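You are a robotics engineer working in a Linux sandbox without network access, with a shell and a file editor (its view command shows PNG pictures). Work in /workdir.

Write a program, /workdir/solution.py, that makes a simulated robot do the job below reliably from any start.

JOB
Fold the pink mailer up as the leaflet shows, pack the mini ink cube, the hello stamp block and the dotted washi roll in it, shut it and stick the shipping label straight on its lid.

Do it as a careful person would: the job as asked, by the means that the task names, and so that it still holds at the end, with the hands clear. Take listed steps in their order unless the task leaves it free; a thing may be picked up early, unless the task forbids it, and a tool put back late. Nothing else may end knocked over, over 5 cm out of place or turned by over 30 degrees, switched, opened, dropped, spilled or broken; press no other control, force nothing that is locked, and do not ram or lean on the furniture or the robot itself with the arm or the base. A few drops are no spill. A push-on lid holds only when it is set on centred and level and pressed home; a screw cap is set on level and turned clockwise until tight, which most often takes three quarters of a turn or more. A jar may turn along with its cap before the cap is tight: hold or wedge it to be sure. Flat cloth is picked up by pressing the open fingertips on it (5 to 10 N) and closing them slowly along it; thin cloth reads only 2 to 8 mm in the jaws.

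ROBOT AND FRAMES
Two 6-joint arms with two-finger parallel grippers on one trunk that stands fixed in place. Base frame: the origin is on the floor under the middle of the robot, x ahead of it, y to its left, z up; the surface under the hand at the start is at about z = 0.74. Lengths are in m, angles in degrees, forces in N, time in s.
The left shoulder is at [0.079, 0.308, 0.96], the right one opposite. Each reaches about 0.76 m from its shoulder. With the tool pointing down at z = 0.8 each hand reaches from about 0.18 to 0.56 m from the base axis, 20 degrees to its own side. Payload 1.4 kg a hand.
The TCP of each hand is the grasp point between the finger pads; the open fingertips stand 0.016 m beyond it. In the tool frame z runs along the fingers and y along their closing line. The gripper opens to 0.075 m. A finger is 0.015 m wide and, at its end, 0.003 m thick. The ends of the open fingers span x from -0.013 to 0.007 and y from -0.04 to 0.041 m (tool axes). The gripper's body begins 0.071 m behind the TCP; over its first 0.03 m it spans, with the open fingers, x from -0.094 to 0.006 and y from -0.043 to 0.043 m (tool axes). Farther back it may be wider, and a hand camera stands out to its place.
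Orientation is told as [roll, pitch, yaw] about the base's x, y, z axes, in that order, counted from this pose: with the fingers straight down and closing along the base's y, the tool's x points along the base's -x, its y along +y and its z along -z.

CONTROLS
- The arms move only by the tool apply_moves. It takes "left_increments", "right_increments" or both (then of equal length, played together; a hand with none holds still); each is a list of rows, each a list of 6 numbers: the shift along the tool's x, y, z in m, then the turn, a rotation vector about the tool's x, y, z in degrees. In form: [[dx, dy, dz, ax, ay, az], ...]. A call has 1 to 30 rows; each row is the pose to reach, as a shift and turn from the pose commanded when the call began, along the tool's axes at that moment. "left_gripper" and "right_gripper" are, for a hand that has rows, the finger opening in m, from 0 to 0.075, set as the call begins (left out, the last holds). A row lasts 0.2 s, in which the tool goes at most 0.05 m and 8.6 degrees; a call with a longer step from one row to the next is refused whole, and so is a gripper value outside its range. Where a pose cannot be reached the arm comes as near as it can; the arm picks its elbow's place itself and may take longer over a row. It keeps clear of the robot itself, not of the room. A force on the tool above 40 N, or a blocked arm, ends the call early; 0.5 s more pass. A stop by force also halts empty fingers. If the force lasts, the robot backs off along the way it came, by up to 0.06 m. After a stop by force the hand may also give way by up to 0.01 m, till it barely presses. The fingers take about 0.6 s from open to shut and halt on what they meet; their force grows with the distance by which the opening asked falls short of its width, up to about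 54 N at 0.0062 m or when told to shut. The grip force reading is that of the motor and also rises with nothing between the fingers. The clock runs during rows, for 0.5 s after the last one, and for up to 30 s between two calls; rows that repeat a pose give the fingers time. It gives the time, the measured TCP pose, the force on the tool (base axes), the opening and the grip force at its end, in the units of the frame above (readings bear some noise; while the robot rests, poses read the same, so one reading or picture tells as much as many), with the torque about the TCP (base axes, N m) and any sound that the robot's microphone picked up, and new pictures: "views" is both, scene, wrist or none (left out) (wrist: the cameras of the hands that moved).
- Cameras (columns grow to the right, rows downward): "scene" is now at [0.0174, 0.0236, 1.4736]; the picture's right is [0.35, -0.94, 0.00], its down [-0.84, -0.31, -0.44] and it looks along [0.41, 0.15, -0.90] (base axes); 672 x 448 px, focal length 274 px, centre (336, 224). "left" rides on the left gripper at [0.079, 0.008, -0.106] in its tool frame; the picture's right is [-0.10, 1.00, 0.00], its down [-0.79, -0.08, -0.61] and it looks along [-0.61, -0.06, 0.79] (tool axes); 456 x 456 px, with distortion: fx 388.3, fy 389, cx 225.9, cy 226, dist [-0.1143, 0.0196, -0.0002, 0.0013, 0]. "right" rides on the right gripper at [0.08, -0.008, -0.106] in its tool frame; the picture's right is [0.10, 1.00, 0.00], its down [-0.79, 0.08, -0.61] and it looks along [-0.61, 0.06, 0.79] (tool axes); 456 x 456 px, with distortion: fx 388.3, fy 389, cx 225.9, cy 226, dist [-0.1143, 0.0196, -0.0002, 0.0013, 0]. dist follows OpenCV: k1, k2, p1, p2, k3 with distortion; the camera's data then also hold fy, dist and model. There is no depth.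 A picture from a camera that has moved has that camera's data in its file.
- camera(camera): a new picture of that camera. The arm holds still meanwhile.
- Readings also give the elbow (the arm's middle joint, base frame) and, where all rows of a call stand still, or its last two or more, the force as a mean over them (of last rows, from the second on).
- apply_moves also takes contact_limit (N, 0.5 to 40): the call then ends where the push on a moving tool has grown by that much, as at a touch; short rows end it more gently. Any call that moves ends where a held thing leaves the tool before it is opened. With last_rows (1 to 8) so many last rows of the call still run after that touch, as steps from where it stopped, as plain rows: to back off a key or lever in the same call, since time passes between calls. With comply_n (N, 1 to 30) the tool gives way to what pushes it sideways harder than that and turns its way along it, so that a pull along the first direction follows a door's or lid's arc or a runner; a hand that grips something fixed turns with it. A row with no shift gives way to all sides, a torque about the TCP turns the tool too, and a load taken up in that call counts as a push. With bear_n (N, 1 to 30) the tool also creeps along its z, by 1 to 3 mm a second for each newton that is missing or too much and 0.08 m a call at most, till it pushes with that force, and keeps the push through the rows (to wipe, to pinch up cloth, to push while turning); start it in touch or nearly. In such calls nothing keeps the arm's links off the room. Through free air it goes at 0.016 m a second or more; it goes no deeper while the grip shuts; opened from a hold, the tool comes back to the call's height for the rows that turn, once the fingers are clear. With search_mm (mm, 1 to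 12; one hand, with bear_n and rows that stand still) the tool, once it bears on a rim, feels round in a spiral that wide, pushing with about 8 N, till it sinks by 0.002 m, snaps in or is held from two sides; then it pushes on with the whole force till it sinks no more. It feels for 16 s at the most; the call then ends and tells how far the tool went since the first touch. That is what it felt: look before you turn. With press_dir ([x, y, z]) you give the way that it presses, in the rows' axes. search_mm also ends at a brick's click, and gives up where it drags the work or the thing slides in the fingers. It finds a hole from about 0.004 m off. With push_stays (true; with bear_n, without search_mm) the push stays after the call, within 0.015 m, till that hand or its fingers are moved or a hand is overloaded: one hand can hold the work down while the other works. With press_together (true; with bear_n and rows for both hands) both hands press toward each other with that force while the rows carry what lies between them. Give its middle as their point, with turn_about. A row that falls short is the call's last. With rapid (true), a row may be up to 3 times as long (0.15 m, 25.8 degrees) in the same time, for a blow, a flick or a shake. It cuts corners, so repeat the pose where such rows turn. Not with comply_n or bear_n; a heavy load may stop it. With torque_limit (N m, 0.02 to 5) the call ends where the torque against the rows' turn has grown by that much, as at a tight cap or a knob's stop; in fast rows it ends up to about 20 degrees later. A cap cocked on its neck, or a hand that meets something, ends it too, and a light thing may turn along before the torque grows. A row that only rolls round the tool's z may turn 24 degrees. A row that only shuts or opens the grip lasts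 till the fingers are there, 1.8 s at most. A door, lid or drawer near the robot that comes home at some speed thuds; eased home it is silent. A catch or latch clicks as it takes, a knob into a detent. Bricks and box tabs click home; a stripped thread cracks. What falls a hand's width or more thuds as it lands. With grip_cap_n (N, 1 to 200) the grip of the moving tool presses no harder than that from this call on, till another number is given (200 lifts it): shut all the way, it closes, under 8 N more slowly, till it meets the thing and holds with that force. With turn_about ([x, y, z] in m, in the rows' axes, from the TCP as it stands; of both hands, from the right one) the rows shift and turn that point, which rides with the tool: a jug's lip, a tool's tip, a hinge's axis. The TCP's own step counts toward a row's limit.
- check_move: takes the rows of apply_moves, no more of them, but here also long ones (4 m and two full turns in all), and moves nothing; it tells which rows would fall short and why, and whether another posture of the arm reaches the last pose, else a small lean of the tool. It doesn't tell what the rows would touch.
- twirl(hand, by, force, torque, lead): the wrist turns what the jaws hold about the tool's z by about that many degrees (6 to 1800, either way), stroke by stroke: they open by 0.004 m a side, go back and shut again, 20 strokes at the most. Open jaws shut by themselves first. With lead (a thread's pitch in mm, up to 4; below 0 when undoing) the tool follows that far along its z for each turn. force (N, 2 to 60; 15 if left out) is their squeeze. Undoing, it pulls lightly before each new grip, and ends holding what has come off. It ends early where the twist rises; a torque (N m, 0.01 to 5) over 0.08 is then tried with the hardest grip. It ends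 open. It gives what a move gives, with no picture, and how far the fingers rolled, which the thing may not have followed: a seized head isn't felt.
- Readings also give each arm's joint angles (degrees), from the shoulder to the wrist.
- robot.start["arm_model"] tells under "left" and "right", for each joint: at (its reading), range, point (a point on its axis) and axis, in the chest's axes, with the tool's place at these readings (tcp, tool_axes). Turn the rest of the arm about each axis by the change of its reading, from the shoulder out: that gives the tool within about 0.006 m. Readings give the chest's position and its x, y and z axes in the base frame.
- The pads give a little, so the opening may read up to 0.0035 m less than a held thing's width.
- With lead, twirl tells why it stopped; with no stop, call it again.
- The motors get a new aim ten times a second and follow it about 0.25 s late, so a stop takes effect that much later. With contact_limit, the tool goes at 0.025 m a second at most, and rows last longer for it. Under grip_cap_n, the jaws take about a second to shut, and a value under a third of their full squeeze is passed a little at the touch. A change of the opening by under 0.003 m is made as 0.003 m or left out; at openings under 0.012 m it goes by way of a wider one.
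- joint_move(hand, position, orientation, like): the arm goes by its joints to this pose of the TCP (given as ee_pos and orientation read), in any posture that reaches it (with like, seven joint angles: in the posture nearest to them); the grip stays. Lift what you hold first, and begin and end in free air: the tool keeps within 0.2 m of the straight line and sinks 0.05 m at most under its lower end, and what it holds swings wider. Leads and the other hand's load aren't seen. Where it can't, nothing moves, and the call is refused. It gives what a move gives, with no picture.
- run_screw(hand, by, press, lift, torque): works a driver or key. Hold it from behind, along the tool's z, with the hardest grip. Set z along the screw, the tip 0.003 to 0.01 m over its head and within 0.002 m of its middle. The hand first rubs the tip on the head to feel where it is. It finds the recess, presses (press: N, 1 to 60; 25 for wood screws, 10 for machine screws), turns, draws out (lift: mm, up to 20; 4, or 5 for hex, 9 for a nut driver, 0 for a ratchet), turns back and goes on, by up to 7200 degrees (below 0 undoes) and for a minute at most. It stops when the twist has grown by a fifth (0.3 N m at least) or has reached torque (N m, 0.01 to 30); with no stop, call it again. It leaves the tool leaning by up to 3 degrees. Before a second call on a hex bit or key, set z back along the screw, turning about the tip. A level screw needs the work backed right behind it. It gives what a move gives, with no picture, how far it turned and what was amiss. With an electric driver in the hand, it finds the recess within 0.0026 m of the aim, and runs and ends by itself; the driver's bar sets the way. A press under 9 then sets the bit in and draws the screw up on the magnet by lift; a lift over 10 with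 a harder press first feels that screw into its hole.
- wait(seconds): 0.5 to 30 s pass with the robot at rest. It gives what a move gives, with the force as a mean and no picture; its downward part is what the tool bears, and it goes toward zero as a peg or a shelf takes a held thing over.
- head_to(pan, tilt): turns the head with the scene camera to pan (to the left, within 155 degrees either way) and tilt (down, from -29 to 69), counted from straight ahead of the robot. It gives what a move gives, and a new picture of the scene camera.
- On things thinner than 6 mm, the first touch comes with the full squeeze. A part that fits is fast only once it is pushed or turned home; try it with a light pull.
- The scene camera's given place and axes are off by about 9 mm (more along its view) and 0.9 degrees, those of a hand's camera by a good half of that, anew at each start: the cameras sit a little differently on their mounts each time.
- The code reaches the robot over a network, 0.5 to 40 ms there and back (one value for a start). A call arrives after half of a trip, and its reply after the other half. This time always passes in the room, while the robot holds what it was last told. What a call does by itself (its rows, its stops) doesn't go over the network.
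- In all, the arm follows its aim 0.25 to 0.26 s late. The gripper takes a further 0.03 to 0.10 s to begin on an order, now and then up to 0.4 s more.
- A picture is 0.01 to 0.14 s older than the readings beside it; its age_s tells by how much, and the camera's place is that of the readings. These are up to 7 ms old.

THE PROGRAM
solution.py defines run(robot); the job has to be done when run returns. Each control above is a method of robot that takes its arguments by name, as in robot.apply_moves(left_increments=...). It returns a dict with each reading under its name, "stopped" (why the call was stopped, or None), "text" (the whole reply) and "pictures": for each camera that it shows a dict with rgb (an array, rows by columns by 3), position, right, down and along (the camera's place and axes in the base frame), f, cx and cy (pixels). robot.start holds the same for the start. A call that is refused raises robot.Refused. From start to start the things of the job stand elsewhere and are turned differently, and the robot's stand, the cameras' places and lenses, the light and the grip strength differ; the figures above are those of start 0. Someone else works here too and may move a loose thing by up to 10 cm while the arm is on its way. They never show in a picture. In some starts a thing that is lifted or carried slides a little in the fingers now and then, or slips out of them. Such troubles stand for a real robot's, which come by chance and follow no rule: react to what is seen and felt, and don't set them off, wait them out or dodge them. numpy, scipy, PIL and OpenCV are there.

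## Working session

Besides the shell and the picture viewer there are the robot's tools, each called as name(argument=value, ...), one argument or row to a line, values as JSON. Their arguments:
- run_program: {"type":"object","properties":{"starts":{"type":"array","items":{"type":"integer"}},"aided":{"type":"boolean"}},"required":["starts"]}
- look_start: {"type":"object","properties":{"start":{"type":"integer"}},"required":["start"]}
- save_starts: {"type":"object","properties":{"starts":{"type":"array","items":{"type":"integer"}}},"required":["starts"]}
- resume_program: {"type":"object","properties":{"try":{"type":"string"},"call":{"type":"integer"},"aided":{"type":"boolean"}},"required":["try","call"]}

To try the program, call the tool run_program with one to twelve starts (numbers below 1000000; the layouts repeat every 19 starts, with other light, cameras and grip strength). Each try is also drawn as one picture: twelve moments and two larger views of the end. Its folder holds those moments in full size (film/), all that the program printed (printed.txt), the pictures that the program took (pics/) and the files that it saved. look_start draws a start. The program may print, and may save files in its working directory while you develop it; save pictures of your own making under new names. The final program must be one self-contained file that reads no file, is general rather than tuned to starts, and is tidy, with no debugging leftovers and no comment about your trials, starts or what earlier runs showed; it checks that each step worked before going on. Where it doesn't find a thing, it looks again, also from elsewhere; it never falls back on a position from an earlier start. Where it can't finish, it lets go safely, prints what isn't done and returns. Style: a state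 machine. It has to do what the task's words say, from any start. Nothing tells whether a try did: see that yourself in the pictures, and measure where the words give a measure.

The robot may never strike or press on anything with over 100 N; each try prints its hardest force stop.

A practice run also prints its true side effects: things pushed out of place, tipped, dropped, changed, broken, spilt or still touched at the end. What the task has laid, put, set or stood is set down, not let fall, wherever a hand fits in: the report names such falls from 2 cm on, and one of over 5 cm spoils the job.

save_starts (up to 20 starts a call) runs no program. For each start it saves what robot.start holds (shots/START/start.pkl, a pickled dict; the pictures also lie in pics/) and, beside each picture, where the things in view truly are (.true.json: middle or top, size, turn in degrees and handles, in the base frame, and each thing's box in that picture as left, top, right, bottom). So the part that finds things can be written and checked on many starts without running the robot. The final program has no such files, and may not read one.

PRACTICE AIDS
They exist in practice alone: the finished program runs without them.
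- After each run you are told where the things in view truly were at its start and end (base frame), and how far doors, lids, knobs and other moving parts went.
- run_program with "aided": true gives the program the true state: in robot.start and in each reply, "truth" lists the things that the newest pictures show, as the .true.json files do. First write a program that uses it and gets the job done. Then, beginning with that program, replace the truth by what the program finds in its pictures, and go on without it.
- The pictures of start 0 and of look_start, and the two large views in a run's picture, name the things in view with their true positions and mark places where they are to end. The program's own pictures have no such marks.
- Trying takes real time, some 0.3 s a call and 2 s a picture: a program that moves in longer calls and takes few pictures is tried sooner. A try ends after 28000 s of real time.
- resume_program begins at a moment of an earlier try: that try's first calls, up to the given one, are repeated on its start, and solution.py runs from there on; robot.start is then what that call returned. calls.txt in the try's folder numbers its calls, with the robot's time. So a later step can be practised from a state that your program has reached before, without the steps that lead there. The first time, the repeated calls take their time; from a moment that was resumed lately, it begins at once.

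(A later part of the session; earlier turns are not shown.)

resume_program(
  try="125_start9518",
  call=121,
)

```text
start 9518: the program ran to its end; ended at 188 s after 0 calls; force stops 1, the hardest at 40 N; side effects: none; picture: runs/128_start9518/film.png
truly, at the start (base frame, m): pink mailer middle [0.47, 0.014, 0.75], turned -100.0 degrees; mini ink cube middle [0.478, 0.261, 0.758], turned -173.0 degrees; pink mailer inside top [0.474, 0.013, 0.752], turned -100.0 degrees; hello stamp block middle [0.599, 0.241, 0.758], turned -39.0 degrees; dotted washi roll middle [0.341, 0.332, 0.757], turned 127.0 degrees; shipping label middle [0.537, -0.295, 0.824], turned -90.0 degrees; pink mailer left front ear middle [0.413, 0.128, 0.75], turned to -0.0 degrees (shut 90.0, open 0.0); pink mailer right front ear middle [0.376, -0.073, 0.75], turned to -0.0 degrees (shut 90.0, open 0.0); pink mailer left inner wall middle [0.501, 0.18, 0.75], turned to -0.0 degrees (shut 90.0, open 0.0); pink mailer left wall top middle [0.495, 0.151, 0.75], turned to -0.0 degrees (shut 90.0, open 0.0); pink mailer left outer wall middle [0.49, 0.122, 0.75], turned to 0.0 degrees (shut 90.0, open 0.0); pink mailer front wall middle [0.394, 0.028, 0.75], turned to 0.0 degrees (shut 90.0, open 0.0); pink mailer right wall top middle [0.445, -0.124, 0.75], turned to -0.0 degrees (shut 90.0, open 0.0); pink mailer right inner wall middle [0.439, -0.152, 0.75], turned to -0.0 degrees (shut 90.0, open 0.0); pink mailer right outer wall middle [0.45, -0.094, 0.75], turned to 0.0 degrees (shut 90.0, open 0.0); pink mailer left back ear middle [0.564, 0.1, 0.75], turned to 0.0 degrees (shut 90.0, open 0.0)
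truly, at the end (base frame, m): pink mailer middle [0.47, 0.014, 0.75], turned -100.0 degrees; mini ink cube middle [0.49, 0.374, 0.758], turned -179.0 degrees; pink mailer inside top [0.474, 0.013, 0.752], turned -100.0 degrees; hello stamp block middle [0.603, 0.373, 0.758], turned 0.0 degrees; dotted washi roll middle [0.384, 0.386, 0.757], turned 134.0 degrees; shipping label middle [0.537, -0.295, 0.824], turned -90.0 degrees; pink mailer left inner wall middle [0.501, 0.18, 0.75], turned to -0.0 degrees (shut 90.0, open 0.0); pink mailer left wall top middle [0.495, 0.151, 0.75], turned to -0.0 degrees (shut 90.0, open 0.0); pink mailer left outer wall middle [0.49, 0.122, 0.75], turned to 0.0 degrees (shut 90.0, open 0.0); pink mailer left front ear middle [0.413, 0.128, 0.75], turned to -0.0 degrees (shut 90.0, open 0.0); pink mailer left back ear middle [0.564, 0.1, 0.75], turned to 0.0 degrees (shut 90.0, open 0.0); pink mailer left lid wing middle [0.639, 0.075, 0.75], turned to 0.0 degrees (shut 90.0, open 0.0); green project mat middle [0.519, 0.02, 0.744], turned -90.0 degrees; pink mailer front wall middle [0.394, 0.028, 0.75], turned to 0.0 degrees (shut 90.0, open 0.0); pink mailer back wall middle [0.547, 0.0, 0.75], turned to -0.0 degrees (shut 90.0, open 0.0); label feeder middle [0.582, -0.295, 0.786], turned -90.0 degrees
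truly, parts that move: pink mailer left front ear turns from 90 (shut) to 0 (open) degrees: -0 at the start, -0 to -0 on the way, -0 at the end; pink mailer right front ear turns from 90 (shut) to 0 (open) degrees: -0 at the start, -0 to -0 on the way, -0 at the end; pink mailer left inner wall turns from 90 (shut) to 0 (open) degrees: -0 at the start, -0 to -0 on the way, -0 at the end; pink mailer left wall top turns from 90 (shut) to 0 (open) degrees: -0 at the start, -0 to -0 on the way, -0 at the end; pink mailer left outer wall turns from 90 (shut) to 0 (open) degrees: 0 at the start, 0 to 0 on the way, 0 at the end; pink mailer front wall turns from 90 (shut) to 0 (open) degrees: 0 at the start, 0 to 0 on the way, 0 at the end; pink mailer right wall top turns from 90 (shut) to 0 (open) degrees: -0 at the start, -0 to -0 on the way, -0 at the end; pink mailer right inner wall turns from 90 (shut) to 0 (open) degrees: -0 at the start, -0 to -0 on the way, -0 at the end
time: 187.9 | left_ee_pos: [0.4843, 0.3718, 0.8002] | left_orientation: [2.8, -3.8, -2.3] | left_wrist_force: [-3.1, 0.1, -2.5] | left_ft_torque: [0.03, -0.03, 0.03] | left_finger_gap: 0.0614 | left_grasp_force: 0.1 | left_joint angles: [-7.8, 49.2, 0.0, 75.4, 51.1, 92.1, -10.0] | left joints allow a turn about the tool's z of: [110.0, -130.0] | stops so far: 1, the hardest at 40 N
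```

```bash
cd /workdir && dev/py dev/build.py dev && cd dev && ./py dry.py 10 18 2>&1 | cut -c1-400 | tail -20
```

```text
10 purple[ 293 -463 -75 ] tan[ 228 -500 45 ] teal[ 228 -415 90 ] drag[338 -96 -9 ] drag[366 -88 -9 ] drag[390 -76 0 ] tan[ 345 -118 -9 ] | raise_lid/swing_lid> r-leaf -2, raise_lid/swing_lid r-leaf -1, stand_back/bend_back_wall_over r-leaf 0, first_back_ear/tuck_back_ear> r-leaf 3, first_back_ear/tuck_back_ear r-leaf 1, pack/park> l-room 3, pack/pick> r-plate 9, pack/carry r-plate 10, take_label/t
18 tan[589 356 0 ] purple[409 380 120 ] teal[ 489 356 -180 ] drag[390 104 0 ] drag[398 28 0 ] |  33s
```

run_program(
  starts=[9518,380010,243,240,237,239,219,211],
  aided=true,
)

```text
start 9518: the program ran to its end; ended at 244 s after 153 calls; force stops 0; side effects: none; picture: runs/129_start9518/film.png
truly, at the start (base frame, m): pink mailer middle [0.47, 0.014, 0.75], turned -100.0 degrees; mini ink cube middle [0.478, 0.261, 0.758], turned -173.0 degrees; pink mailer inside top [0.474, 0.013, 0.752], turned -100.0 degrees; hello stamp block middle [0.599, 0.241, 0.758], turned -39.0 degrees; dotted washi roll middle [0.341, 0.332, 0.757], turned 127.0 degrees; shipping label middle [0.537, -0.295, 0.824], turned -90.0 degrees; pink mailer left front ear middle [0.413, 0.128, 0.75], turned to -0.0 degrees (shut 90.0, open 0.0); pink mailer right front ear middle [0.376, -0.073, 0.75], turned to -0.0 degrees (shut 90.0, open 0.0); pink mailer left inner wall middle [0.501, 0.18, 0.75], turned to -0.0 degrees (shut 90.0, open 0.0); pink mailer left wall top middle [0.495, 0.151, 0.75], turned to -0.0 degrees (shut 90.0, open 0.0); pink mailer left outer wall middle [0.49, 0.122, 0.75], turned to 0.0 degrees (shut 90.0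, open 0.0); pink mailer front wall middle [0.394, 0.028, 0.75], turned to 0.0 degrees (shut 90.0, open 0.0); pink mailer right wall top middle [0.445, -0.124, 0.75], turned to -0.0 degrees (shut 90.0, open 0.0); pink mailer right inner wall middle [0.439, -0.152, 0.75], turned to -0.0 degrees (shut 90.0, open 0.0); pink mailer right outer wall middle [0.45, -0.094, 0.75], turned to 0.0 degrees (shut 90.0, open 0.0); pink mailer left back ear middle [0.564, 0.1, 0.75], turned to 0.0 degrees (shut 90.0, open 0.0)
truly, at the end (base frame, m): pink mailer middle [0.47, 0.014, 0.75], turned -100.0 degrees; mini ink cube middle [0.598, 0.208, 0.758], turned 175.0 degrees; pink mailer inside top [0.474, 0.013, 0.752], turned -100.0 degrees; hello stamp block middle [0.602, 0.371, 0.758], turned 1.0 degrees; dotted washi roll middle [0.447, 0.385, 0.757], turned 133.0 degrees; shipping label middle [0.537, -0.295, 0.824], turned -90.0 degrees; label feeder middle [0.582, -0.295, 0.786], turned -90.0 degrees; pink mailer right inner wall middle [0.439, -0.152, 0.75], turned to -0.0 degrees (shut 90.0, open 0.0); pink mailer left front ear middle [0.413, 0.128, 0.75], turned to -0.0 degrees (shut 90.0, open 0.0); pink mailer right wall top middle [0.445, -0.124, 0.75], turned to -0.0 degrees (shut 90.0, open 0.0); pink mailer left inner wall middle [0.501, 0.18, 0.75], turned to -0.0 degrees (shut 90.0, open 0.0); pink mailer right front ear middle [0.376, -0.073, 0.75], turned to -0.0 degrees (shut 90.0, open 0.0); pink mailer left wall top middle [0.495, 0.151, 0.75], turned to -0.0 degrees (shut 90.0, open 0.0); pink mailer right outer wall middle [0.45, -0.094, 0.75], turned to 0.0 degrees (shut 90.0, open 0.0); pink mailer left outer wall middle [0.49, 0.122, 0.75], turned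 to 0.0 degrees (shut 90.0, open 0.0)
truly, parts that move: pink mailer left front ear turns from 90 (shut) to 0 (open) degrees: -0 at the start, -0 to -0 on the way, -0 at the end; pink mailer right front ear turns from 90 (shut) to 0 (open) degrees: -0 at the start, -0 to -0 on the way, -0 at the end; pink mailer left inner wall turns from 90 (shut) to 0 (open) degrees: -0 at the start, -0 to -0 on the way, -0 at the end; pink mailer left wall top turns from 90 (shut) to 0 (open) degrees: -0 at the start, -0 to -0 on the way, -0 at the end; pink mailer left outer wall turns from 90 (shut) to 0 (open) degrees: 0 at the start, 0 to 0 on the way, 0 at the end; pink mailer front wall turns from 90 (shut) to 0 (open) degrees: 0 at the start, 0 to 0 on the way, 0 at the end; pink mailer right wall top turns from 90 (shut) to 0 (open) degrees: -0 at the start, -0 to -0 on the way, -0 at the end; pink mailer right inner wall turns from 90 (shut) to 0 (open) degrees: -0 at the start, -0 to -0 on the way, -0 at the end
make_room: there is no way to put the ink cube aside
make_room: there is no way to put the ink cube aside
make_room: there is no way to put the ink cube aside
make_room: there is no way to put the ink cube aside
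make_room: there is no way to put the ink cube aside
make_room: there is no way to put the ink cube aside
Not done: folding the mailer up, packing it, shutting it, sticking the label on

start 380010: the program ran to its end; ended at 1255 s after 824 calls; force stops 0; side effects: none; picture: runs/129_start380010/film.png
truly, at the start (base frame, m): pink mailer middle [0.254, -0.219, 0.75], turned -132.0 degrees; mini ink cube middle [0.367, 0.056, 0.758], turned -145.0 degrees; pink mailer inside top [0.257, -0.221, 0.752], turned -132.0 degrees; hello stamp block middle [0.507, -0.019, 0.758], turned 69.0 degrees; dotted washi roll middle [0.536, -0.205, 0.757], turned -79.0 degrees; shipping label middle [0.038, -0.501, 0.824], turned -135.0 degrees; pink mailer right lid wing middle [0.309, -0.39, 0.75], turned to 0.0 degrees (shut 90.0, open 0.0); pink mailer left front ear middle [0.265, -0.091, 0.75], turned to -0.0 degrees (shut 90.0, open 0.0); mailer leaflet middle [0.481, -0.501, 0.873], turned -135.0 degrees; pink mailer left wall top middle [0.347, -0.114, 0.75], turned to -0.0 degrees (shut 90.0, open 0.0); pink mailer left inner wall middle [0.366, -0.093, 0.75], turned to -0.0 degrees (shut 90.0, open 0.0); pink mailer left outer wall middle [0.327, -0.136, 0.75], turned to 0.0 degrees (shut 90.0, open 0.0); pink mailer right back ear middle [0.243, -0.346, 0.75], turned to 0.0 degrees (shut 90.0, open 0.0); pink mailer tuck flap middle [0.424, -0.37, 0.75], turned to -0.0 degrees (shut 90.0, open 0.0); pink mailer lid middle [0.37, -0.321, 0.75], turned to -0.0 degrees (shut 90.0, open 0.0); pink mailer front wall middle [0.196, -0.167, 0.75], turned to 0.0 degrees (shut 90.0, open 0.0)
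truly, at the end (base frame, m): shipping label middle [0.378, -0.106, 0.803], turned -95.0 degrees; mailer leaflet middle [0.481, -0.501, 0.873], turned -135.0 degrees; label feeder middle [0.07, -0.534, 0.786], turned -135.0 degrees; green project mat middle [0.251, -0.269, 0.744], turned -135.0 degrees; pink mailer left wall top middle [0.384, -0.002, 0.803], turned to 94.1 degrees (shut 90.0, open 0.0); pink mailer right wall top middle [0.376, -0.162, 0.804], turned to 89.8 degrees (shut 90.0, open 0.0); pink mailer right outer wall middle [0.376, -0.166, 0.777], turned to 89.5 degrees (shut 90.0, open 0.0); pink mailer right inner wall middle [0.376, -0.158, 0.778], turned to 89.4 degrees (shut 90.0, open 0.0); pink mailer front wall middle [0.328, -0.079, 0.777], turned to 89.3 degrees (shut 90.0, open 0.0); pink mailer tuck flap middle [0.331, -0.08, 0.776], turned to 88.1 degrees (shut 90.0, open 0.0); pink mailer lid middle [0.381, -0.082, 0.801], turned to 91.4 degrees (shut 90.0, open 0.0); pink mailer back wall middle [0.431, -0.085, 0.777], turned to 91.2 degrees (shut 90.0, open 0.0)
truly, parts that move: pink mailer right lid wing turns from 90 (shut) to 0 (open) degrees: 0 at the start, 0 to 159 on the way, 94.5 at the end; pink mailer left front ear turns from 90 (shut) to 0 (open) degrees: -0 at the start, -0 to 157.9 on the way, 89.5 at the end; pink mailer left wall top turns from 90 (shut) to 0 (open) degrees: -0 at the start, -0.2 to 99.3 on the way, 94.1 at the end; pink mailer left inner wall turns from 90 (shut) to 0 (open) degrees: -0 at the start, -0 to 110.2 on the way, 85.1 at the end; pink mailer left outer wall turns from 90 (shut) to 0 (open) degrees: 0 at the start, 0 to 90.5 on the way, 89.5 at the end; pink mailer right back ear turns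 from 90 (shut) to 0 (open) degrees: 0 at the start, -24.6 to 153.8 on the way, 89.4 at the end; pink mailer tuck flap turns from 90 (shut) to 0 (open) degrees: -0 at the start, -2.5 to 121 on the way, 88.1 at the end; pink mailer lid turns from 90 (shut) to 0 (open) degrees: -0 at the start, -8.7 to 91.5 on the way, 91.4 at the end
The mailer is folded, packed, shut and labelled.

start 243: the program ran to its end; ended at 1138 s after 784 calls; force stops 0; side effects: none; picture: runs/129_start243/film.png
truly, at the start (base frame, m): pink mailer middle [0.424, -0.052, 0.75], turned 121.0 degrees; mini ink cube middle [0.198, 0.212, 0.758], turned 45.0 degrees; pink mailer inside top [0.42, -0.055, 0.752], turned 121.0 degrees; hello stamp block middle [0.294, 0.18, 0.758], turned -162.0 degrees; dotted washi roll middle [0.42, 0.172, 0.757], turned -10.0 degrees; shipping label middle [0.383, -0.375, 0.824], turned -91.0 degrees; pink mailer lid middle [0.291, -0.132, 0.75], turned to -0.0 degrees (shut 90.0, open 0.0); pink mailer right inner wall middle [0.336, 0.092, 0.75], turned to -0.0 degrees (shut 90.0, open 0.0); pink mailer left lid wing middle [0.338, -0.211, 0.75], turned to 0.0 degrees (shut 90.0, open 0.0); pink mailer back wall middle [0.357, -0.093, 0.75], turned to -0.0 degrees (shut 90.0, open 0.0); pink mailer tuck flap middle [0.229, -0.17, 0.75], turned to -0.0 degrees (shut 90.0, open 0.0); pink mailer right wall top middle [0.351, 0.067, 0.75], turned to -0.0 degrees (shut 90.0, open 0.0); pink mailer left back ear middle [0.411, -0.18, 0.75], turned to 0.0 degrees (shut 90.0, open 0.0); pink mailer right lid wing middle [0.244, -0.055, 0.75], turned to 0.0 degrees (shut 90.0, open 0.0); pink mailer right outer wall middle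 [0.367, 0.042, 0.75], turned to 0.0 degrees (shut 90.0, open 0.0); green project mat middle [0.374, -0.06, 0.744], turned -91.0 degrees
truly, at the end (base frame, m): shipping label middle [0.353, -0.086, 0.803], turned -92.0 degrees; label feeder middle [0.428, -0.376, 0.786], turned -91.0 degrees; pink mailer right wall top middle [0.351, -0.143, 0.804], turned to 85.9 degrees (shut 90.0, open 0.0); pink mailer right outer wall middle [0.351, -0.147, 0.777], turned to 89.5 degrees (shut 90.0, open 0.0); pink mailer right inner wall middle [0.351, -0.14, 0.778], turned to 93.3 degrees (shut 90.0, open 0.0); pink mailer left wall top middle [0.356, 0.017, 0.804], turned to 89.9 degrees (shut 90.0, open 0.0); pink mailer left outer wall middle [0.356, 0.02, 0.777], turned to 89.5 degrees (shut 90.0, open 0.0); pink mailer left inner wall middle [0.356, 0.013, 0.778], turned to 89.3 degrees (shut 90.0, open 0.0); pink mailer lid middle [0.354, -0.063, 0.801], turned to 91.3 degrees (shut 90.0, open 0.0); pink mailer front wall middle [0.302, -0.062, 0.777], turned to 89.2 degrees (shut 90.0, open 0.0); pink mailer tuck flap middle [0.305, -0.062, 0.776], turned to 88.2 degrees (shut 90.0, open 0.0); pink mailer back wall middle [0.404, -0.065, 0.777], turned to 91.3 degrees (shut 90.0, open 0.0)
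truly, parts that move: pink mailer lid turns from 90 (shut) to 0 (open) degrees: -0 at the start, -9.6 to 91.5 on the way, 91.3 at the end; pink mailer right inner wall turns from 90 (shut) to 0 (open) degrees: -0 at the start, -0 to 109.8 on the way, 93.3 at the end; pink mailer left lid wing turns from 90 (shut) to 0 (open) degrees: 0 at the start, 0 to 159.2 on the way, 94.6 at the end; pink mailer back wall turns from 90 (shut) to 0 (open) degrees: -0 at the start, -0 to 144.6 on the way, 91.3 at the end; pink mailer tuck flap turns from 90 (shut) to 0 (open) degrees: -0 at the start, -0.1 to 117.1 on the way, 88.2 at the end; pink mailer right wall top turns from 90 (shut) to 0 (open) degrees: -0 at the start, -0.2 to 98.7 on the way, 85.9 at the end; pink mailer left back ear turns from 90 (shut) to 0 (open) degrees: 0 at the start, -18.7 to 153.3 on the way, 89.4 at the end; pink mailer right lid wing turns from 90 (shut) to 0 (open) degrees: 0 at the start, -0.2 to 157.9 on the way, 93.7 at the end
The mailer is folded, packed, shut and labelled.

start 240: the program ran to its end; ended at 1080 s after 742 calls; force stops 0; side effects: none; picture: runs/129_start240/film.png
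truly, at the start (base frame, m): pink mailer middle [0.361, 0.146, 0.75], turned -104.0 degrees; mini ink cube middle [0.25, 0.336, 0.758], turned -121.0 degrees; pink mailer inside top [0.365, 0.145, 0.752], turned -104.0 degrees; dotted washi roll middle [0.519, 0.283, 0.757], turned -36.0 degrees; shipping label middle [0.428, -0.197, 0.824], turned -91.0 degrees; pink mailer right front ear middle [0.261, 0.066, 0.75], turned to -0.0 degrees (shut 90.0, open 0.0); pink mailer right wall top middle [0.326, 0.01, 0.75], turned to -0.0 degrees (shut 90.0, open 0.0); pink mailer right inner wall middle [0.319, -0.018, 0.75], turned to -0.0 degrees (shut 90.0, open 0.0); pink mailer right outer wall middle [0.334, 0.039, 0.75], turned to 0.0 degrees (shut 90.0, open 0.0); pink mailer left front ear middle [0.312, 0.264, 0.75], turned to -0.0 degrees (shut 90.0, open 0.0); pink mailer right back ear middle [0.41, 0.028, 0.75], turned to 0.0 degrees (shut 90.0, open 0.0); pink mailer front wall middle [0.286, 0.165, 0.75], turned to 0.0 degrees (shut 90.0, open 0.0); pink mailer left wall top middle [0.396, 0.281, 0.75], turned to -0.0 degrees (shut 90.0, open 0.0); pink mailer left outer wall middle [0.388, 0.252, 0.75], turned to 0.0 degrees (shut 90.0, open 0.0); pink mailer left inner wall middle [0.403, 0.309, 0.75], turned to -0.0 degrees (shut 90.0, open 0.0); green project mat middle [0.417, 0.119, 0.744], turned -91.0 degrees
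truly, at the end (base frame, m): pink mailer middle [0.364, 0.118, 0.75], turned -91.0 degrees; shipping label middle [0.363, 0.097, 0.803], turned -90.0 degrees; label feeder middle [0.474, -0.197, 0.786], turned -91.0 degrees; pink mailer left wall top middle [0.364, 0.198, 0.803], turned to 91.4 degrees (shut 90.0, open 0.0); pink mailer left outer wall middle [0.364, 0.202, 0.777], turned to 89.5 degrees (shut 90.0, open 0.0); pink mailer left inner wall middle [0.364, 0.194, 0.778], turned to 87.8 degrees (shut 90.0, open 0.0); pink mailer lid middle [0.364, 0.118, 0.801], turned to 91.4 degrees (shut 90.0, open 0.0); pink mailer front wall middle [0.312, 0.119, 0.777], turned to 89.2 degrees (shut 90.0, open 0.0); pink mailer tuck flap middle [0.315, 0.119, 0.776], turned to 88.1 degrees (shut 90.0, open 0.0); pink mailer back wall middle [0.415, 0.117, 0.777], turned to 91.3 degrees (shut 90.0, open 0.0); green project mat middle [0.417, 0.119, 0.744], turned -91.0 degrees; pink mailer right wall top middle [0.363, 0.038, 0.804], turned to 86.1 degrees (shut 90.0, open 0.0); pink mailer right outer wall middle [0.363, 0.034, 0.777], turned to 89.5 degrees (shut 90.0, open 0.0); pink mailer right inner wall middle [0.363, 0.042, 0.778], turned to 93.1 degrees (shut 90.0, open 0.0)
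truly, parts that move: pink mailer right front ear turns from 90 (shut) to 0 (open) degrees: -0 at the start, -0 to 153 on the way, 89.4 at the end; pink mailer right wall top turns from 90 (shut) to 0 (open) degrees: -0 at the start, -0.2 to 98.7 on the way, 86.1 at the end; pink mailer right inner wall turns from 90 (shut) to 0 (open) degrees: -0 at the start, -0 to 110 on the way, 93.1 at the end; pink mailer right outer wall turns from 90 (shut) to 0 (open) degrees: 0 at the start, 0 to 90.5 on the way, 89.5 at the end; pink mailer left front ear turns from 90 (shut) to 0 (open) degrees: -0 at the start, -0 to 152.5 on the way, 89.4 at the end; pink mailer right back ear turns from 90 (shut) to 0 (open) degrees: 0 at the start, -9.4 to 153.1 on the way, 89.7 at the end; pink mailer front wall turns from 90 (shut) to 0 (open) degrees: 0 at the start, 0 to 91.3 on the way, 89.2 at the end; pink mailer left wall top turns from 90 (shut) to 0 (open) degrees: -0 at the start, -0 to 99.1 on the way, 91.4 at the end
The mailer is folded, packed, shut and labelled.

start 237: the program ran to its end; ended at 1065 s after 731 calls; force stops 0; side effects: none; picture: runs/129_start237/film.png
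truly, at the start (base frame, m): pink mailer middle [0.394, 0.002, 0.75], turned -89.0 degrees; mini ink cube middle [0.301, 0.192, 0.758], turned -7.0 degrees; pink mailer inside top [0.398, 0.002, 0.752], turned -89.0 degrees; hello stamp block middle [0.609, 0.216, 0.758], turned 114.0 degrees; dotted washi roll middle [0.438, 0.296, 0.757], turned -146.0 degrees; shipping label middle [0.49, -0.312, 0.824], turned -89.0 degrees; pink mailer left inner wall middle [0.392, 0.171, 0.75], turned to -0.0 degrees (shut 90.0, open 0.0); pink mailer left wall top middle [0.392, 0.142, 0.75], turned to -0.0 degrees (shut 90.0, open 0.0); pink mailer left front ear middle [0.316, 0.103, 0.75], turned to -0.0 degrees (shut 90.0, open 0.0); pink mailer left outer wall middle [0.393, 0.112, 0.75], turned to 0.0 degrees (shut 90.0, open 0.0); pink mailer left back ear middle [0.469, 0.105, 0.75], turned to 0.0 degrees (shut 90.0, open 0.0); pink mailer front wall middle [0.317, 0.001, 0.75], turned to 0.0 degrees (shut 90.0, open 0.0); pink mailer left lid wing middle [0.548, 0.095, 0.75], turned to 0.0 degrees (shut 90.0, open 0.0); pink mailer back wall middle [0.473, 0.003, 0.75], turned to -0.0 degrees (shut 90.0, open 0.0); green project mat middle [0.469, 0.003, 0.744], turned -89.0 degrees; label feeder middle [0.535, -0.311, 0.786], turned -89.0 degrees
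truly, at the end (base frame, m): shipping label middle [0.359, -0.007, 0.803], turned -89.0 degrees; label feeder middle [0.535, -0.311, 0.786], turned -89.0 degrees; pink mailer left wall top middle [0.358, 0.094, 0.803], turned to 94.1 degrees (shut 90.0, open 0.0); pink mailer left inner wall middle [0.358, 0.09, 0.777], turned to 85.1 degrees (shut 90.0, open 0.0); pink mailer right wall top middle [0.362, -0.067, 0.804], turned to 86.8 degrees (shut 90.0, open 0.0); pink mailer right outer wall middle [0.362, -0.07, 0.777], turned to 89.5 degrees (shut 90.0, open 0.0); pink mailer right inner wall middle [0.362, -0.063, 0.778], turned to 92.4 degrees (shut 90.0, open 0.0)
truly, parts that move: pink mailer left inner wall turns from 90 (shut) to 0 (open) degrees: -0 at the start, -0 to 110.2 on the way, 85.1 at the end; pink mailer left wall top turns from 90 (shut) to 0 (open) degrees: -0 at the start, -0 to 98.8 on the way, 94.1 at the end; pink mailer left front ear turns from 90 (shut) to 0 (open) degrees: -0 at the start, -0 to 155 on the way, 89.4 at the end; pink mailer left outer wall turns from 90 (shut) to 0 (open) degrees: 0 at the start, 0 to 90.5 on the way, 89.5 at the end; pink mailer left back ear turns from 90 (shut) to 0 (open) degrees: 0 at the start, -23.1 to 152.9 on the way, 89.4 at the end; pink mailer front wall turns from 90 (shut) to 0 (open) degrees: 0 at the start, 0 to 91.3 on the way, 89.3 at the end; pink mailer left lid wing turns from 90 (shut) to 0 (open) degrees: 0 at the start, 0 to 160.5 on the way, 95.2 at the end; pink mailer back wall turns from 90 (shut) to 0 (open) degrees: -0 at the start, -0.1 to 146.3 on the way, 91.2 at the end
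The mailer is folded, packed, shut and labelled.

start 239: the program ran to its end; ended at 1125 s after 768 calls; force stops 0; side effects: none; picture: runs/129_start239/film.png
truly, at the start (base frame, m): pink mailer middle [0.319, -0.081, 0.75], turned -97.0 degrees; mini ink cube middle [0.203, 0.204, 0.758], turned -34.0 degrees; pink mailer inside top [0.323, -0.081, 0.752], turned -97.0 degrees; hello stamp block middle [0.421, 0.188, 0.758], turned 83.0 degrees; dotted washi roll middle [0.3, 0.301, 0.757], turned 8.0 degrees; shipping label middle [0.381, -0.309, 0.824], turned -92.0 degrees; pink mailer front wall middle [0.242, -0.071, 0.75], turned to 0.0 degrees (shut 90.0, open 0.0); pink mailer left front ear middle [0.256, 0.03, 0.75], turned to -0.0 degrees (shut 90.0, open 0.0); pink mailer right front ear middle [0.231, -0.173, 0.75], turned to -0.0 degrees (shut 90.0, open 0.0); pink mailer left outer wall middle [0.333, 0.029, 0.75], turned to 0.0 degrees (shut 90.0, open 0.0); pink mailer right outer wall middle [0.306, -0.19, 0.75], turned to 0.0 degrees (shut 90.0, open 0.0); pink mailer back wall middle [0.397, -0.09, 0.75], turned to -0.0 degrees (shut 90.0, open 0.0); green project mat middle [0.374, 0.007, 0.744], turned -92.0 degrees; pink mailer left wall top middle [0.336, 0.058, 0.75], turned to -0.0 degrees (shut 90.0, open 0.0); pink mailer right wall top middle [0.302, -0.219, 0.75], turned to -0.0 degrees (shut 90.0, open 0.0); pink mailer left back ear middle [0.408, 0.012, 0.75], turned to 0.0 degrees (shut 90.0, open 0.0)
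truly, at the end (base frame, m): shipping label middle [0.363, -0.006, 0.803], turned -89.0 degrees; label feeder middle [0.426, -0.31, 0.786], turned -91.0 degrees; pink mailer left wall top middle [0.364, 0.094, 0.804], turned to 87.5 degrees (shut 90.0, open 0.0); pink mailer left outer wall middle [0.364, 0.097, 0.777], turned to 89.5 degrees (shut 90.0, open 0.0); pink mailer left inner wall middle [0.364, 0.09, 0.778], turned to 91.7 degrees (shut 90.0, open 0.0); pink mailer right wall top middle [0.365, -0.067, 0.804], turned to 85.6 degrees (shut 90.0, open 0.0); pink mailer right outer wall middle [0.365, -0.07, 0.777], turned to 89.5 degrees (shut 90.0, open 0.0); pink mailer right inner wall middle [0.365, -0.063, 0.778], turned to 93.6 degrees (shut 90.0, open 0.0)
truly, parts that move: pink mailer front wall turns from 90 (shut) to 0 (open) degrees: 0 at the start, 0 to 91.3 on the way, 89.2 at the end; pink mailer left front ear turns from 90 (shut) to 0 (open) degrees: -0 at the start, -0 to 148.7 on the way, 89.4 at the end; pink mailer right front ear turns from 90 (shut) to 0 (open) degrees: -0 at the start, -0 to 156 on the way, 89.5 at the end; pink mailer left outer wall turns from 90 (shut) to 0 (open) degrees: 0 at the start, 0 to 90.5 on the way, 89.5 at the end; pink mailer right outer wall turns from 90 (shut) to 0 (open) degrees: 0 at the start, 0 to 90.5 on the way, 89.5 at the end; pink mailer back wall turns from 90 (shut) to 0 (open) degrees: -0 at the start, -0.1 to 145.9 on the way, 91.2 at the end; pink mailer left wall top turns from 90 (shut) to 0 (open) degrees: -0 at the start, -0 to 98.7 on the way, 87.5 at the end; pink mailer right wall top turns from 90 (shut) to 0 (open) degrees: -0 at the start, -0.2 to 98.5 on the way, 85.6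 at the end
The mailer is folded, packed, shut and labelled.

start 219: the program ran to its end; ended at 1295 s after 864 calls; force stops 0; side effects: none; picture: runs/129_start219/film.png
truly, at the start (base frame, m): pink mailer middle [0.254, -0.219, 0.75], turned -132.0 degrees; mini ink cube middle [0.367, 0.056, 0.758], turned -145.0 degrees; pink mailer inside top [0.257, -0.221, 0.752], turned -132.0 degrees; hello stamp block middle [0.507, -0.019, 0.758], turned 69.0 degrees; dotted washi roll middle [0.536, -0.205, 0.757], turned -79.0 degrees; shipping label middle [0.038, -0.501, 0.824], turned -135.0 degrees; pink mailer left front ear middle [0.265, -0.091, 0.75], turned to -0.0 degrees (shut 90.0, open 0.0); pink mailer left inner wall middle [0.366, -0.092, 0.75], turned to -0.0 degrees (shut 90.0, open 0.0); pink mailer left wall top middle [0.347, -0.114, 0.75], turned to -0.0 degrees (shut 90.0, open 0.0); pink mailer left outer wall middle [0.327, -0.136, 0.75], turned to 0.0 degrees (shut 90.0, open 0.0); pink mailer back wall middle [0.313, -0.271, 0.75], turned to -0.0 degrees (shut 90.0, open 0.0); pink mailer right back ear middle [0.243, -0.346, 0.75], turned to 0.0 degrees (shut 90.0, open 0.0); green project mat middle [0.251, -0.269, 0.744], turned -135.0 degrees; pink mailer right outer wall middle [0.181, -0.301, 0.75], turned to 0.0 degrees (shut 90.0, open 0.0); pink mailer lid middle [0.37, -0.321, 0.75], turned to -0.0 degrees (shut 90.0, open 0.0); pink mailer right lid wing middle [0.31, -0.39, 0.75], turned to 0.0 degrees (shut 90.0, open 0.0)
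truly, at the end (base frame, m): shipping label middle [0.376, -0.109, 0.803], turned -94.0 degrees; mailer leaflet middle [0.482, -0.502, 0.873], turned -135.0 degrees; label feeder middle [0.07, -0.534, 0.786], turned -135.0 degrees; green project mat middle [0.252, -0.269, 0.744], turned -135.0 degrees; pink mailer left wall top middle [0.385, -0.009, 0.803], turned to 90.6 degrees (shut 90.0, open 0.0); pink mailer right wall top middle [0.376, -0.17, 0.804], turned to 85.5 degrees (shut 90.0, open 0.0); pink mailer right outer wall middle [0.376, -0.173, 0.777], turned to 89.5 degrees (shut 90.0, open 0.0); pink mailer right inner wall middle [0.376, -0.166, 0.778], turned to 93.7 degrees (shut 90.0, open 0.0); pink mailer front wall middle [0.329, -0.087, 0.777], turned to 89.3 degrees (shut 90.0, open 0.0); pink mailer tuck flap middle [0.332, -0.087, 0.776], turned to 88.0 degrees (shut 90.0, open 0.0); pink mailer lid middle [0.381, -0.09, 0.801], turned to 91.4 degrees (shut 90.0, open 0.0); pink mailer back wall middle [0.431, -0.092, 0.777], turned to 91.2 degrees (shut 90.0, open 0.0); wrapped notelet pack middle [0.191, -0.842, 0.755], turned -142.0 degrees
truly, parts that move: pink mailer left front ear turns from 90 (shut) to 0 (open) degrees: -0 at the start, -0 to 156.4 on the way, 89.6 at the end; pink mailer left inner wall turns from 90 (shut) to 0 (open) degrees: -0 at the start, -0 to 110.4 on the way, 88.6 at the end; pink mailer left wall top turns from 90 (shut) to 0 (open) degrees: -0 at the start, -0.2 to 98.5 on the way, 90.6 at the end; pink mailer left outer wall turns from 90 (shut) to 0 (open) degrees: 0 at the start, -0.1 to 90.5 on the way, 89.5 at the end; pink mailer back wall turns from 90 (shut) to 0 (open) degrees: -0 at the start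, -0 to 143.5 on the way, 91.2 at the end; pink mailer right back ear turns from 90 (shut) to 0 (open) degrees: 0 at the start, -15.9 to 156.1 on the way, 89.4 at the end; pink mailer right outer wall turns from 90 (shut) to 0 (open) degrees: 0 at the start, 0 to 90.5 on the way, 89.5 at the end; pink mailer lid turns from 90 (shut) to 0 (open) degrees: -0 at the start, -10.5 to 91.5 on the way, 91.4 at the end
pack: a move was cut short (right hand out of reach: row 1 (row 1: the arm would meet the robot's body; short by 0.01 m and 1.0 degrees))
The mailer is folded, packed, shut and labelled.

start 211: the program ran to its end; ended at 1108 s after 755 calls; force stops 0; side effects: none; picture: runs/129_start211/film.png
truly, at the start (base frame, m): pink mailer middle [0.341, 0.043, 0.75], turned -93.0 degrees; mini ink cube middle [0.498, 0.384, 0.758], turned -16.0 degrees; pink mailer inside top [0.345, 0.043, 0.752], turned -93.0 degrees; hello stamp block middle [0.541, 0.198, 0.758], turned -128.0 degrees; dotted washi roll middle [0.28, 0.331, 0.757], turned 128.0 degrees; shipping label middle [0.396, -0.226, 0.824], turned -89.0 degrees; pink mailer right front ear middle [0.26, -0.055, 0.75], turned to -0.0 degrees (shut 90.0, open 0.0); pink mailer right outer wall middle [0.336, -0.067, 0.75], turned to 0.0 degrees (shut 90.0, open 0.0); pink mailer right wall top middle [0.335, -0.097, 0.75], turned to -0.0 degrees (shut 90.0, open 0.0); pink mailer front wall middle [0.263, 0.047, 0.75], turned to 0.0 degrees (shut 90.0, open 0.0); pink mailer right inner wall middle [0.333, -0.125, 0.75], turned to -0.0 degrees (shut 90.0, open 0.0); pink mailer right back ear middle [0.413, -0.063, 0.75], turned to 0.0 degrees (shut 90.0, open 0.0);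 pink mailer left inner wall middle [0.349, 0.212, 0.75], turned to -0.0 degrees (shut 90.0, open 0.0); pink mailer left wall top middle [0.348, 0.183, 0.75], turned to -0.0 degrees (shut 90.0, open 0.0); pink mailer left outer wall middle [0.346, 0.153, 0.75], turned to 0.0 degrees (shut 90.0, open 0.0); pink mailer left front ear middle [0.269, 0.149, 0.75], turned to -0.0 degrees (shut 90.0, open 0.0)
truly, at the end (base frame, m): shipping label middle [0.366, 0.069, 0.803], turned -92.0 degrees; label feeder middle [0.442, -0.225, 0.786], turned -89.0 degrees; pink mailer left wall top middle [0.368, 0.169, 0.804], turned to 89.1 degrees (shut 90.0, open 0.0); pink mailer left inner wall middle [0.368, 0.165, 0.778], turned to 90.1 degrees (shut 90.0, open 0.0); pink mailer lid middle [0.366, 0.089, 0.801], turned to 91.4 degrees (shut 90.0, open 0.0); pink mailer front wall middle [0.314, 0.09, 0.777], turned to 89.2 degrees (shut 90.0, open 0.0); pink mailer tuck flap middle [0.317, 0.09, 0.776], turned to 88.1 degrees (shut 90.0, open 0.0); pink mailer right wall top middle [0.364, 0.009, 0.804], turned to 84.4 degrees (shut 90.0, open 0.0); pink mailer back wall middle [0.417, 0.088, 0.777], turned to 91.3 degrees (shut 90.0, open 0.0); pink mailer right outer wall middle [0.364, 0.006, 0.777], turned to 89.5 degrees (shut 90.0, open 0.0); green project mat middle [0.374, 0.088, 0.744], turned -89.0 degrees; pink mailer right inner wall middle [0.364, 0.013, 0.778], turned to 94.8 degrees (shut 90.0, open 0.0)
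truly, parts that move: pink mailer right front ear turns from 90 (shut) to 0 (open) degrees: -0 at the start, -0 to 155.1 on the way, 89.5 at the end; pink mailer right outer wall turns from 90 (shut) to 0 (open) degrees: 0 at the start, 0 to 90.5 on the way, 89.5 at the end; pink mailer right wall top turns from 90 (shut) to 0 (open) degrees: -0 at the start, -0.3 to 99.4 on the way, 84.4 at the end; pink mailer front wall turns from 90 (shut) to 0 (open) degrees: 0 at the start, 0 to 91.3 on the way, 89.2 at the end; pink mailer right inner wall turns from 90 (shut) to 0 (open) degrees: -0 at the start, -0 to 110.5 on the way, 94.8 at the end; pink mailer right back ear turns from 90 (shut) to 0 (open) degrees: 0 at the start, -8.9 to 155.7 on the way, 90 at the end; pink mailer left inner wall turns from 90 (shut) to 0 (open) degrees: -0 at the start, -0 to 108.4 on the way, 90.1 at the end; pink mailer left wall top turns from 90 (shut) to 0 (open) degrees: -0 at the start, -0 to 98.6 on the way, 89.1 at the end
The mailer is folded, packed, shut and labelled.
```

```bash
cd /workdir && grep -E "==|!!|find (teal|tan|purple)|teal:|call " runs/129_start9518/log.txt | cut -c1-170 | sed -n '1,75p'
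```

```text
== 0 survey left f0 t=0
[5] survey l[268 438 201] e[-1.6 2.7 1.3] F[0 -1 -1] g75.0/0 r[269 -436 200] e[-1.1 -1.2 0 ] F[0 0 0] g75.0/0 W2/3 :T470,14,-10 teal:478,261,9,-173 tan:599,241,9,-39 purp
[6] find purple s [337.3 325.5 -10.1] (array([341., 332.,   8.]), 127.0, 0)
[6] find teal s [473.1 253.4   7.2] (array([478., 261.,   9.]), -173.0, 0)
[6] find tan s [593.  233.  -39.7] (array([599., 241.,   9.]), -39.0, 0)
== 6 calibrate left f0 t=7.6
[52] find purple s [350.7 322.9  -5.5] (array([341., 332.,   8.]), 127.0, 0)
[52] find teal s [486.  250.1   7. ] (array([478., 261.,   9.]), -173.0, 0)
[52] find tan s [606.3 228.7 -39.9] (array([599., 241.,   9.]), -39.0, 0)
== 52 make_room left f0 t=104.0
[53] find tan s [606.3 228.7 -39.9] (array([599., 241.,   9.]), -39.0, 0)
[55] find tan l [605.3 230.5 -39.5] (array([599., 241.,   9.]), -39.0, 0)
[75] find tan l [611.2 361.   -0.3] (array([602., 371.,   9.]), 1.0, 0)
== 75 make_room left f0 t=139.1
[76] find purple s [350.7 322.9  -5.7] (array([341., 332.,   8.]), 127.0, 0)
[79] find purple l [349.5 325.1  -4.5] (array([341., 332.,   8.]), 127.0, 0)
[99] find purple l [456.6 375.9 -13.3] (array([447., 385.,   8.]), 133.0, 0)
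== 99 make_room left f0 t=166.4
[100] find teal s [486.  250.1   6.6] (array([478., 261.,   9.]), -173.0, 0)
[103] find teal l [487.8 252.3   5.8] (array([478., 261.,   9.]), -173.0, 0)
[105] put_aside/tug l[-39 241 1] e[-2.3 1.6 -2.9] F[-0 -1 1] g47.9/14 W3/1 teal:474,263,9,-177
[106] put_aside/tug l[49 310 7] e[-0 0.5 3.2] F[0 -0 -1] g47.9/15 W10/2 teal:583,313,9,-177
[110] find teal l [581.7 303.2   2.3] (array([583., 313.,   9.]), -177.0, 0)
== 110 make_room left f0 t=185.4
[111] find teal s NOT FOUND (array([583., 313.,   9.]), -177.0, 0)
[115] find teal s [591.1 300.3   2.1] (array([583., 313.,   9.]), -177.0, 0)
[117] find teal l [590.1 303.7   2.8] (array([583., 313.,   9.]), -177.0, 0)
[119] put_aside/tug l[56 310 8] e[3 -0.1 1.4] F[-1 -0 0] g48.5/14 W3/1 teal:585,317,9,175
[120] put_aside/tug l[80 205 13] e[2.2 1.6 6.4] F[0 0 -1] g48.5/14 W6/1 teal:598,208,9,175 t1
[121] tug/open_and_rise l[80 205 11] e[1.5 1.6 5.1] F[0 0 -1] g60.4/0 W7/2 teal:598,208,9,175
[124] find teal l [595.  200.3  -5.7] (array([598., 208.,   9.]), 175.0, 0)
== 124 make_room left f0 t=212.0
[125] find teal s NOT FOUND (array([598., 208.,   9.]), 175.0, 0)
[129] find teal s [604.5 195.7  -4.9] (array([598., 208.,   9.]), 175.0, 0)
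!! make_room: there is no way to put the ink cube aside
== 129 make_room left f1 t=221.1
[132] find teal s [604.5 195.7  -4.5] (array([598., 208.,   9.]), 175.0, 0)
!! make_room: there is no way to put the ink cube aside
== 132 make_room left f2 t=224.0
[135] find teal s [604.5 195.7  -4.9] (array([598., 208.,   9.]), 175.0, 0)
!! make_room: there is no way to put the ink cube aside
== 135 make_room left f3 t=226.8
[138] find teal s [604.5 195.7  -4.9] (array([598., 208.,   9.]), 175.0, 0)
!! make_room: there is no way to put the ink cube aside
== 138 make_room left f4 t=229.7
[141] find teal s [604.5 195.7  -4.9] (array([598., 208.,   9.]), 175.0, 0)
!! make_room: there is no way to put the ink cube aside
== 141 make_room left f5 t=232.6
[144] find teal s [604.5 195.7  -4.9] (array([598., 208.,   9.]), 175.0, 0)
!! make_room: there is no way to put the ink cube aside
== 144 give_up left f0 t=235.5
!! Not done: folding the mailer up, packing it, shutting it, sticking the label on
== 152 END None t=243.8
[153] end W3/1 front:0 lo:0 ro:0 :T470,14,-10 teal:598,208,9,175 tan:602,371,9,1 purple:447,385,8,133 white:537,-295,75,-90
```

```bash
cd /workdir && sed -n '/^class Thing/,$p' src/35_things.py; grep -B6 -A12 "call .*robot's body" runs/129_start219/log.txt | cut -c1-150
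```

```text
class Thing:
    """A thing with a flat top, whose tint reaches down its sides by skirt. Its pose lies under its middle,
    x along its length."""

    def __init__(self, name, tint, size, symmetry, skirt=0, ground=("green", "pink")):
        self.name, self.tint, self.symmetry, self.skirt, self.ground = name, tint, symmetry, skirt, ground
        self.half, self.height = vec(*size[:2]) / 2, size[2]
        self.radius = self.half[0] if symmetry < 90 else norm(self.half)
        self.pose = None

    def outline(self, grow, height):
        if self.symmetry >= 90:
            return border(self.half, grow, height)
        angles = np.arange(0, 360, 7.5)
        return np.c_[(self.radius + grow) * cos(angles), (self.radius + grow) * sin(angles), np.full(48, height)]

    def points(self):
        return place(self.pose, np.vstack([self.outline(grow, self.height - drop)[::2]
                                           for grow, drop in ((1, 0), (1, 10), (-10, 0))]))

    def spots(self, view, hidden, mat, level):
        """Roughly where on the mat the picture shows a patch of the thing's colour and size, if anywhere."""
        xs, ys = (np.arange(-half - 10, half + 10, 2.0) for half in MAT)
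        points = place(mat, lattice(xs, ys, [level + self.height])).reshape(len(xs), len(ys), 3)
        tinted = view.read(view.tinted(self.tint) * (1 - hidden), points)
        near, wide = (cv2.GaussianBlur(tinted, (0, 0), blur, borderType=cv2.BORDER_CONSTANT)
                      for blur in (self.half[1] / 3, self.half[1]))
        ground, shown = (cv2.blur(view.read(image * (1.0 - hidden), points), (60, 60))
                         for image in (sum(map(view.tinted, self.ground)), 1.0))
        share = (near - wide) * np.clip(ground / (0.3 * shown + 0.01), 0, 1) ** 2
        moved = 0 if self.pose is None else norm(points[..., :2] - self.pose[:2, 3])
        best = (share / (1 + moved / 200)).argmax()
        return [points.reshape(-1, 3)[best]] if share.flat[best] > (0.25 if self.tint == "white" else 0.1) else []

    def find(self, view, hidden, mat, level=0.0):
        """Fits the outline of the thing's top to a picture. Tells whether it is there."""
        fits = [self.fit(view, hidden, vec(*spot[:2], level + self.height), plan_of(mat)[2])
                for spot in self.spots(view, hidden, mat, level)]
        score, plan = max(fits, key=lambda fit: fit[0], default=(0, None))
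        if score:
            self.pose = lying(*plan, level)
        return score > 0

    def fit(self, view, hidden, spot, yaw):
        """The best (x, y, yaw) for the outline near a spot, after its score. That is 0 if too little of it shows."""
        channels = cv2.split(np.sqrt(view.colours(0.8)))
        eye, tinted, shown = view.pose[:3, 3], view.tinted(self.tint), 1.0 - hidden
        pixel = norm(spot - eye) / view.focal[0]

        def contrast(plans, width):
            """The step in light across the outline of the top, and that in tint across the outline of the whole."""
            inner, outer = (spread_out(self.outline(sign * width, spot[2]), plans) for sign in (-1, 1))
            light = np.sqrt(sum((view.read(image, inner) - view.read(image, outer)) ** 2 for image in channels))
            drop = (((outer - inner) * (inner - eye)).sum(axis=-1, keepdims=True) < 0) * self.skirt * EZ
            wider = (outer - inner) * 0.75 / width
            tint = view.read(tinted, inner - wider - drop) - view.read(tinted, outer + wider - drop)
            return np.array([np.tanh(light / 5), 0.5 * tint]) * view.read(shown, inner) * view.read(shown, outer)

        plan, reach, twist = vec(*spot[:2], yaw), self.radius * 0.6, self.symmetry / 2
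        for shift, angle in ((2.0, 5.0), (0.6, 1.5), (0.2, 0.4)):
            plan = best_plan(lambda plans: contrast(plans, max(shift, pixel)).sum(axis=(0, 2)),
                             plan, reach, shift, twist, angle)
            reach, twist = shift, angle
        edges = contrast(plan[None], 1.5 * max(1.0, pixel))
        return edges.mean() * ((edges[0] > 0.2).mean() > 0.6), plan


class Item(Thing):
    """A thing to pack, with its place in the mailer and the hand's lean that gets it there past the lid."""

    def __init__(self, *looks, berth, lean):
        super().__init__(*looks)
        self.berth, self.lean = frame((*berth, CARD)), lean

    def spots(self, view, hidden, mat, level):
        """Its sides have its colour too. Glare may wash that out, so it is also looked for where it was last."""
        last = [] if self.pose is None else [self.pose[:3, 3]]
        return super().spots(view, hidden, mat, level - self.height / 3) + last

    def grasp(self, side, lean):
        """The hand's pose in the item's frame, across its width."""
        return lying(0, 0, side) @ stance((3, 0, 3 + 6 * abs(sin(lean))), 180, (lean, 180))


[550] find purple s [395.7 -92.2 -52.4] (array([395., -93.,  11.]), -114.0, 0)
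[550] find purple s [394.3 -91.8 -60.1] (array([395., -93.,  11.]), -114.0, 0)
[550] find teal s [ 221.9 -416.   -45.2] (array([ 221., -419.,    9.]), 135.0, 0)
[550] find tan s [ 233.5 -517.9  -89.1] (array([ 234., -520.,    9.]), -90.0, 0)
[551] pick/travel r[-97 -338 40] e[-0.3 -0.2 0.3] F[0 0 -1] g74.7/0 W3/2 
[552] find teal r [ 220.9 -417.2  -45.2] (array([ 221., -419.,    9.]), 135.0, 0)
  call 553 apply_moves {'right hand out of reach, approached as far as the arm can': "row 1 (row 1: the arm would meet the robot's body; short by 0.01
[553] transfer/pick r[-98 -338 39] e[0 0 0] F[0 0 0] g59.7/0 W3/3 front:90
!! pack: a move was cut short (right hand out of reach: row 1 (row 1: the arm would meet the robot's body; short by 0.01 m and 1.0 degrees))
== 553 pack left f1 t=811.3
[554] recover/back_off l[-150 345 199] e[-0.3 -0.7 -0.7] F[0 0 1] g74.6/0 W1/0 
[555] recover/back_off r[-97 -337 39] e[0.2 0.2 0.2] F[-0 -0 -0] g59.7/0 W2/1 
[557] travel/travel l[-151 346 199] e[-0.6 0.3 -0.6] F[0 0 0] g74.6/0 W2/1 
[559] travel/travel r[-47 -368 197] e[-1 -0.8 -2.7] F[0 0 2] g74.7/0 W2/3 lo:90
[560] look s box [368.7 -93.3  -8.3] T369,-94,-8 agr 0.97 336 front=89 back=89 lid=-2 flap=-1 lo=89(90) lt=81(91) li=98 lfe=90 lbe=90 lw=2(0) ro=89(90
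[560] find purple s [395.7 -92.2 -60.1] (array([395., -93.,  11.]), -114.0, 0)
[560] find purple s [394.3 -91.9 -45.5] (array([395., -93.,  11.]), -114.0, 0)
[560] find teal s [ 221.9 -416.   -44.8] (array([ 221., -419.,    9.]), 135.0, 0)
[560] find tan s [ 233.5 -517.7  -89.9] (array([ 234., -520.,    9.]), -90.0, 0)
```

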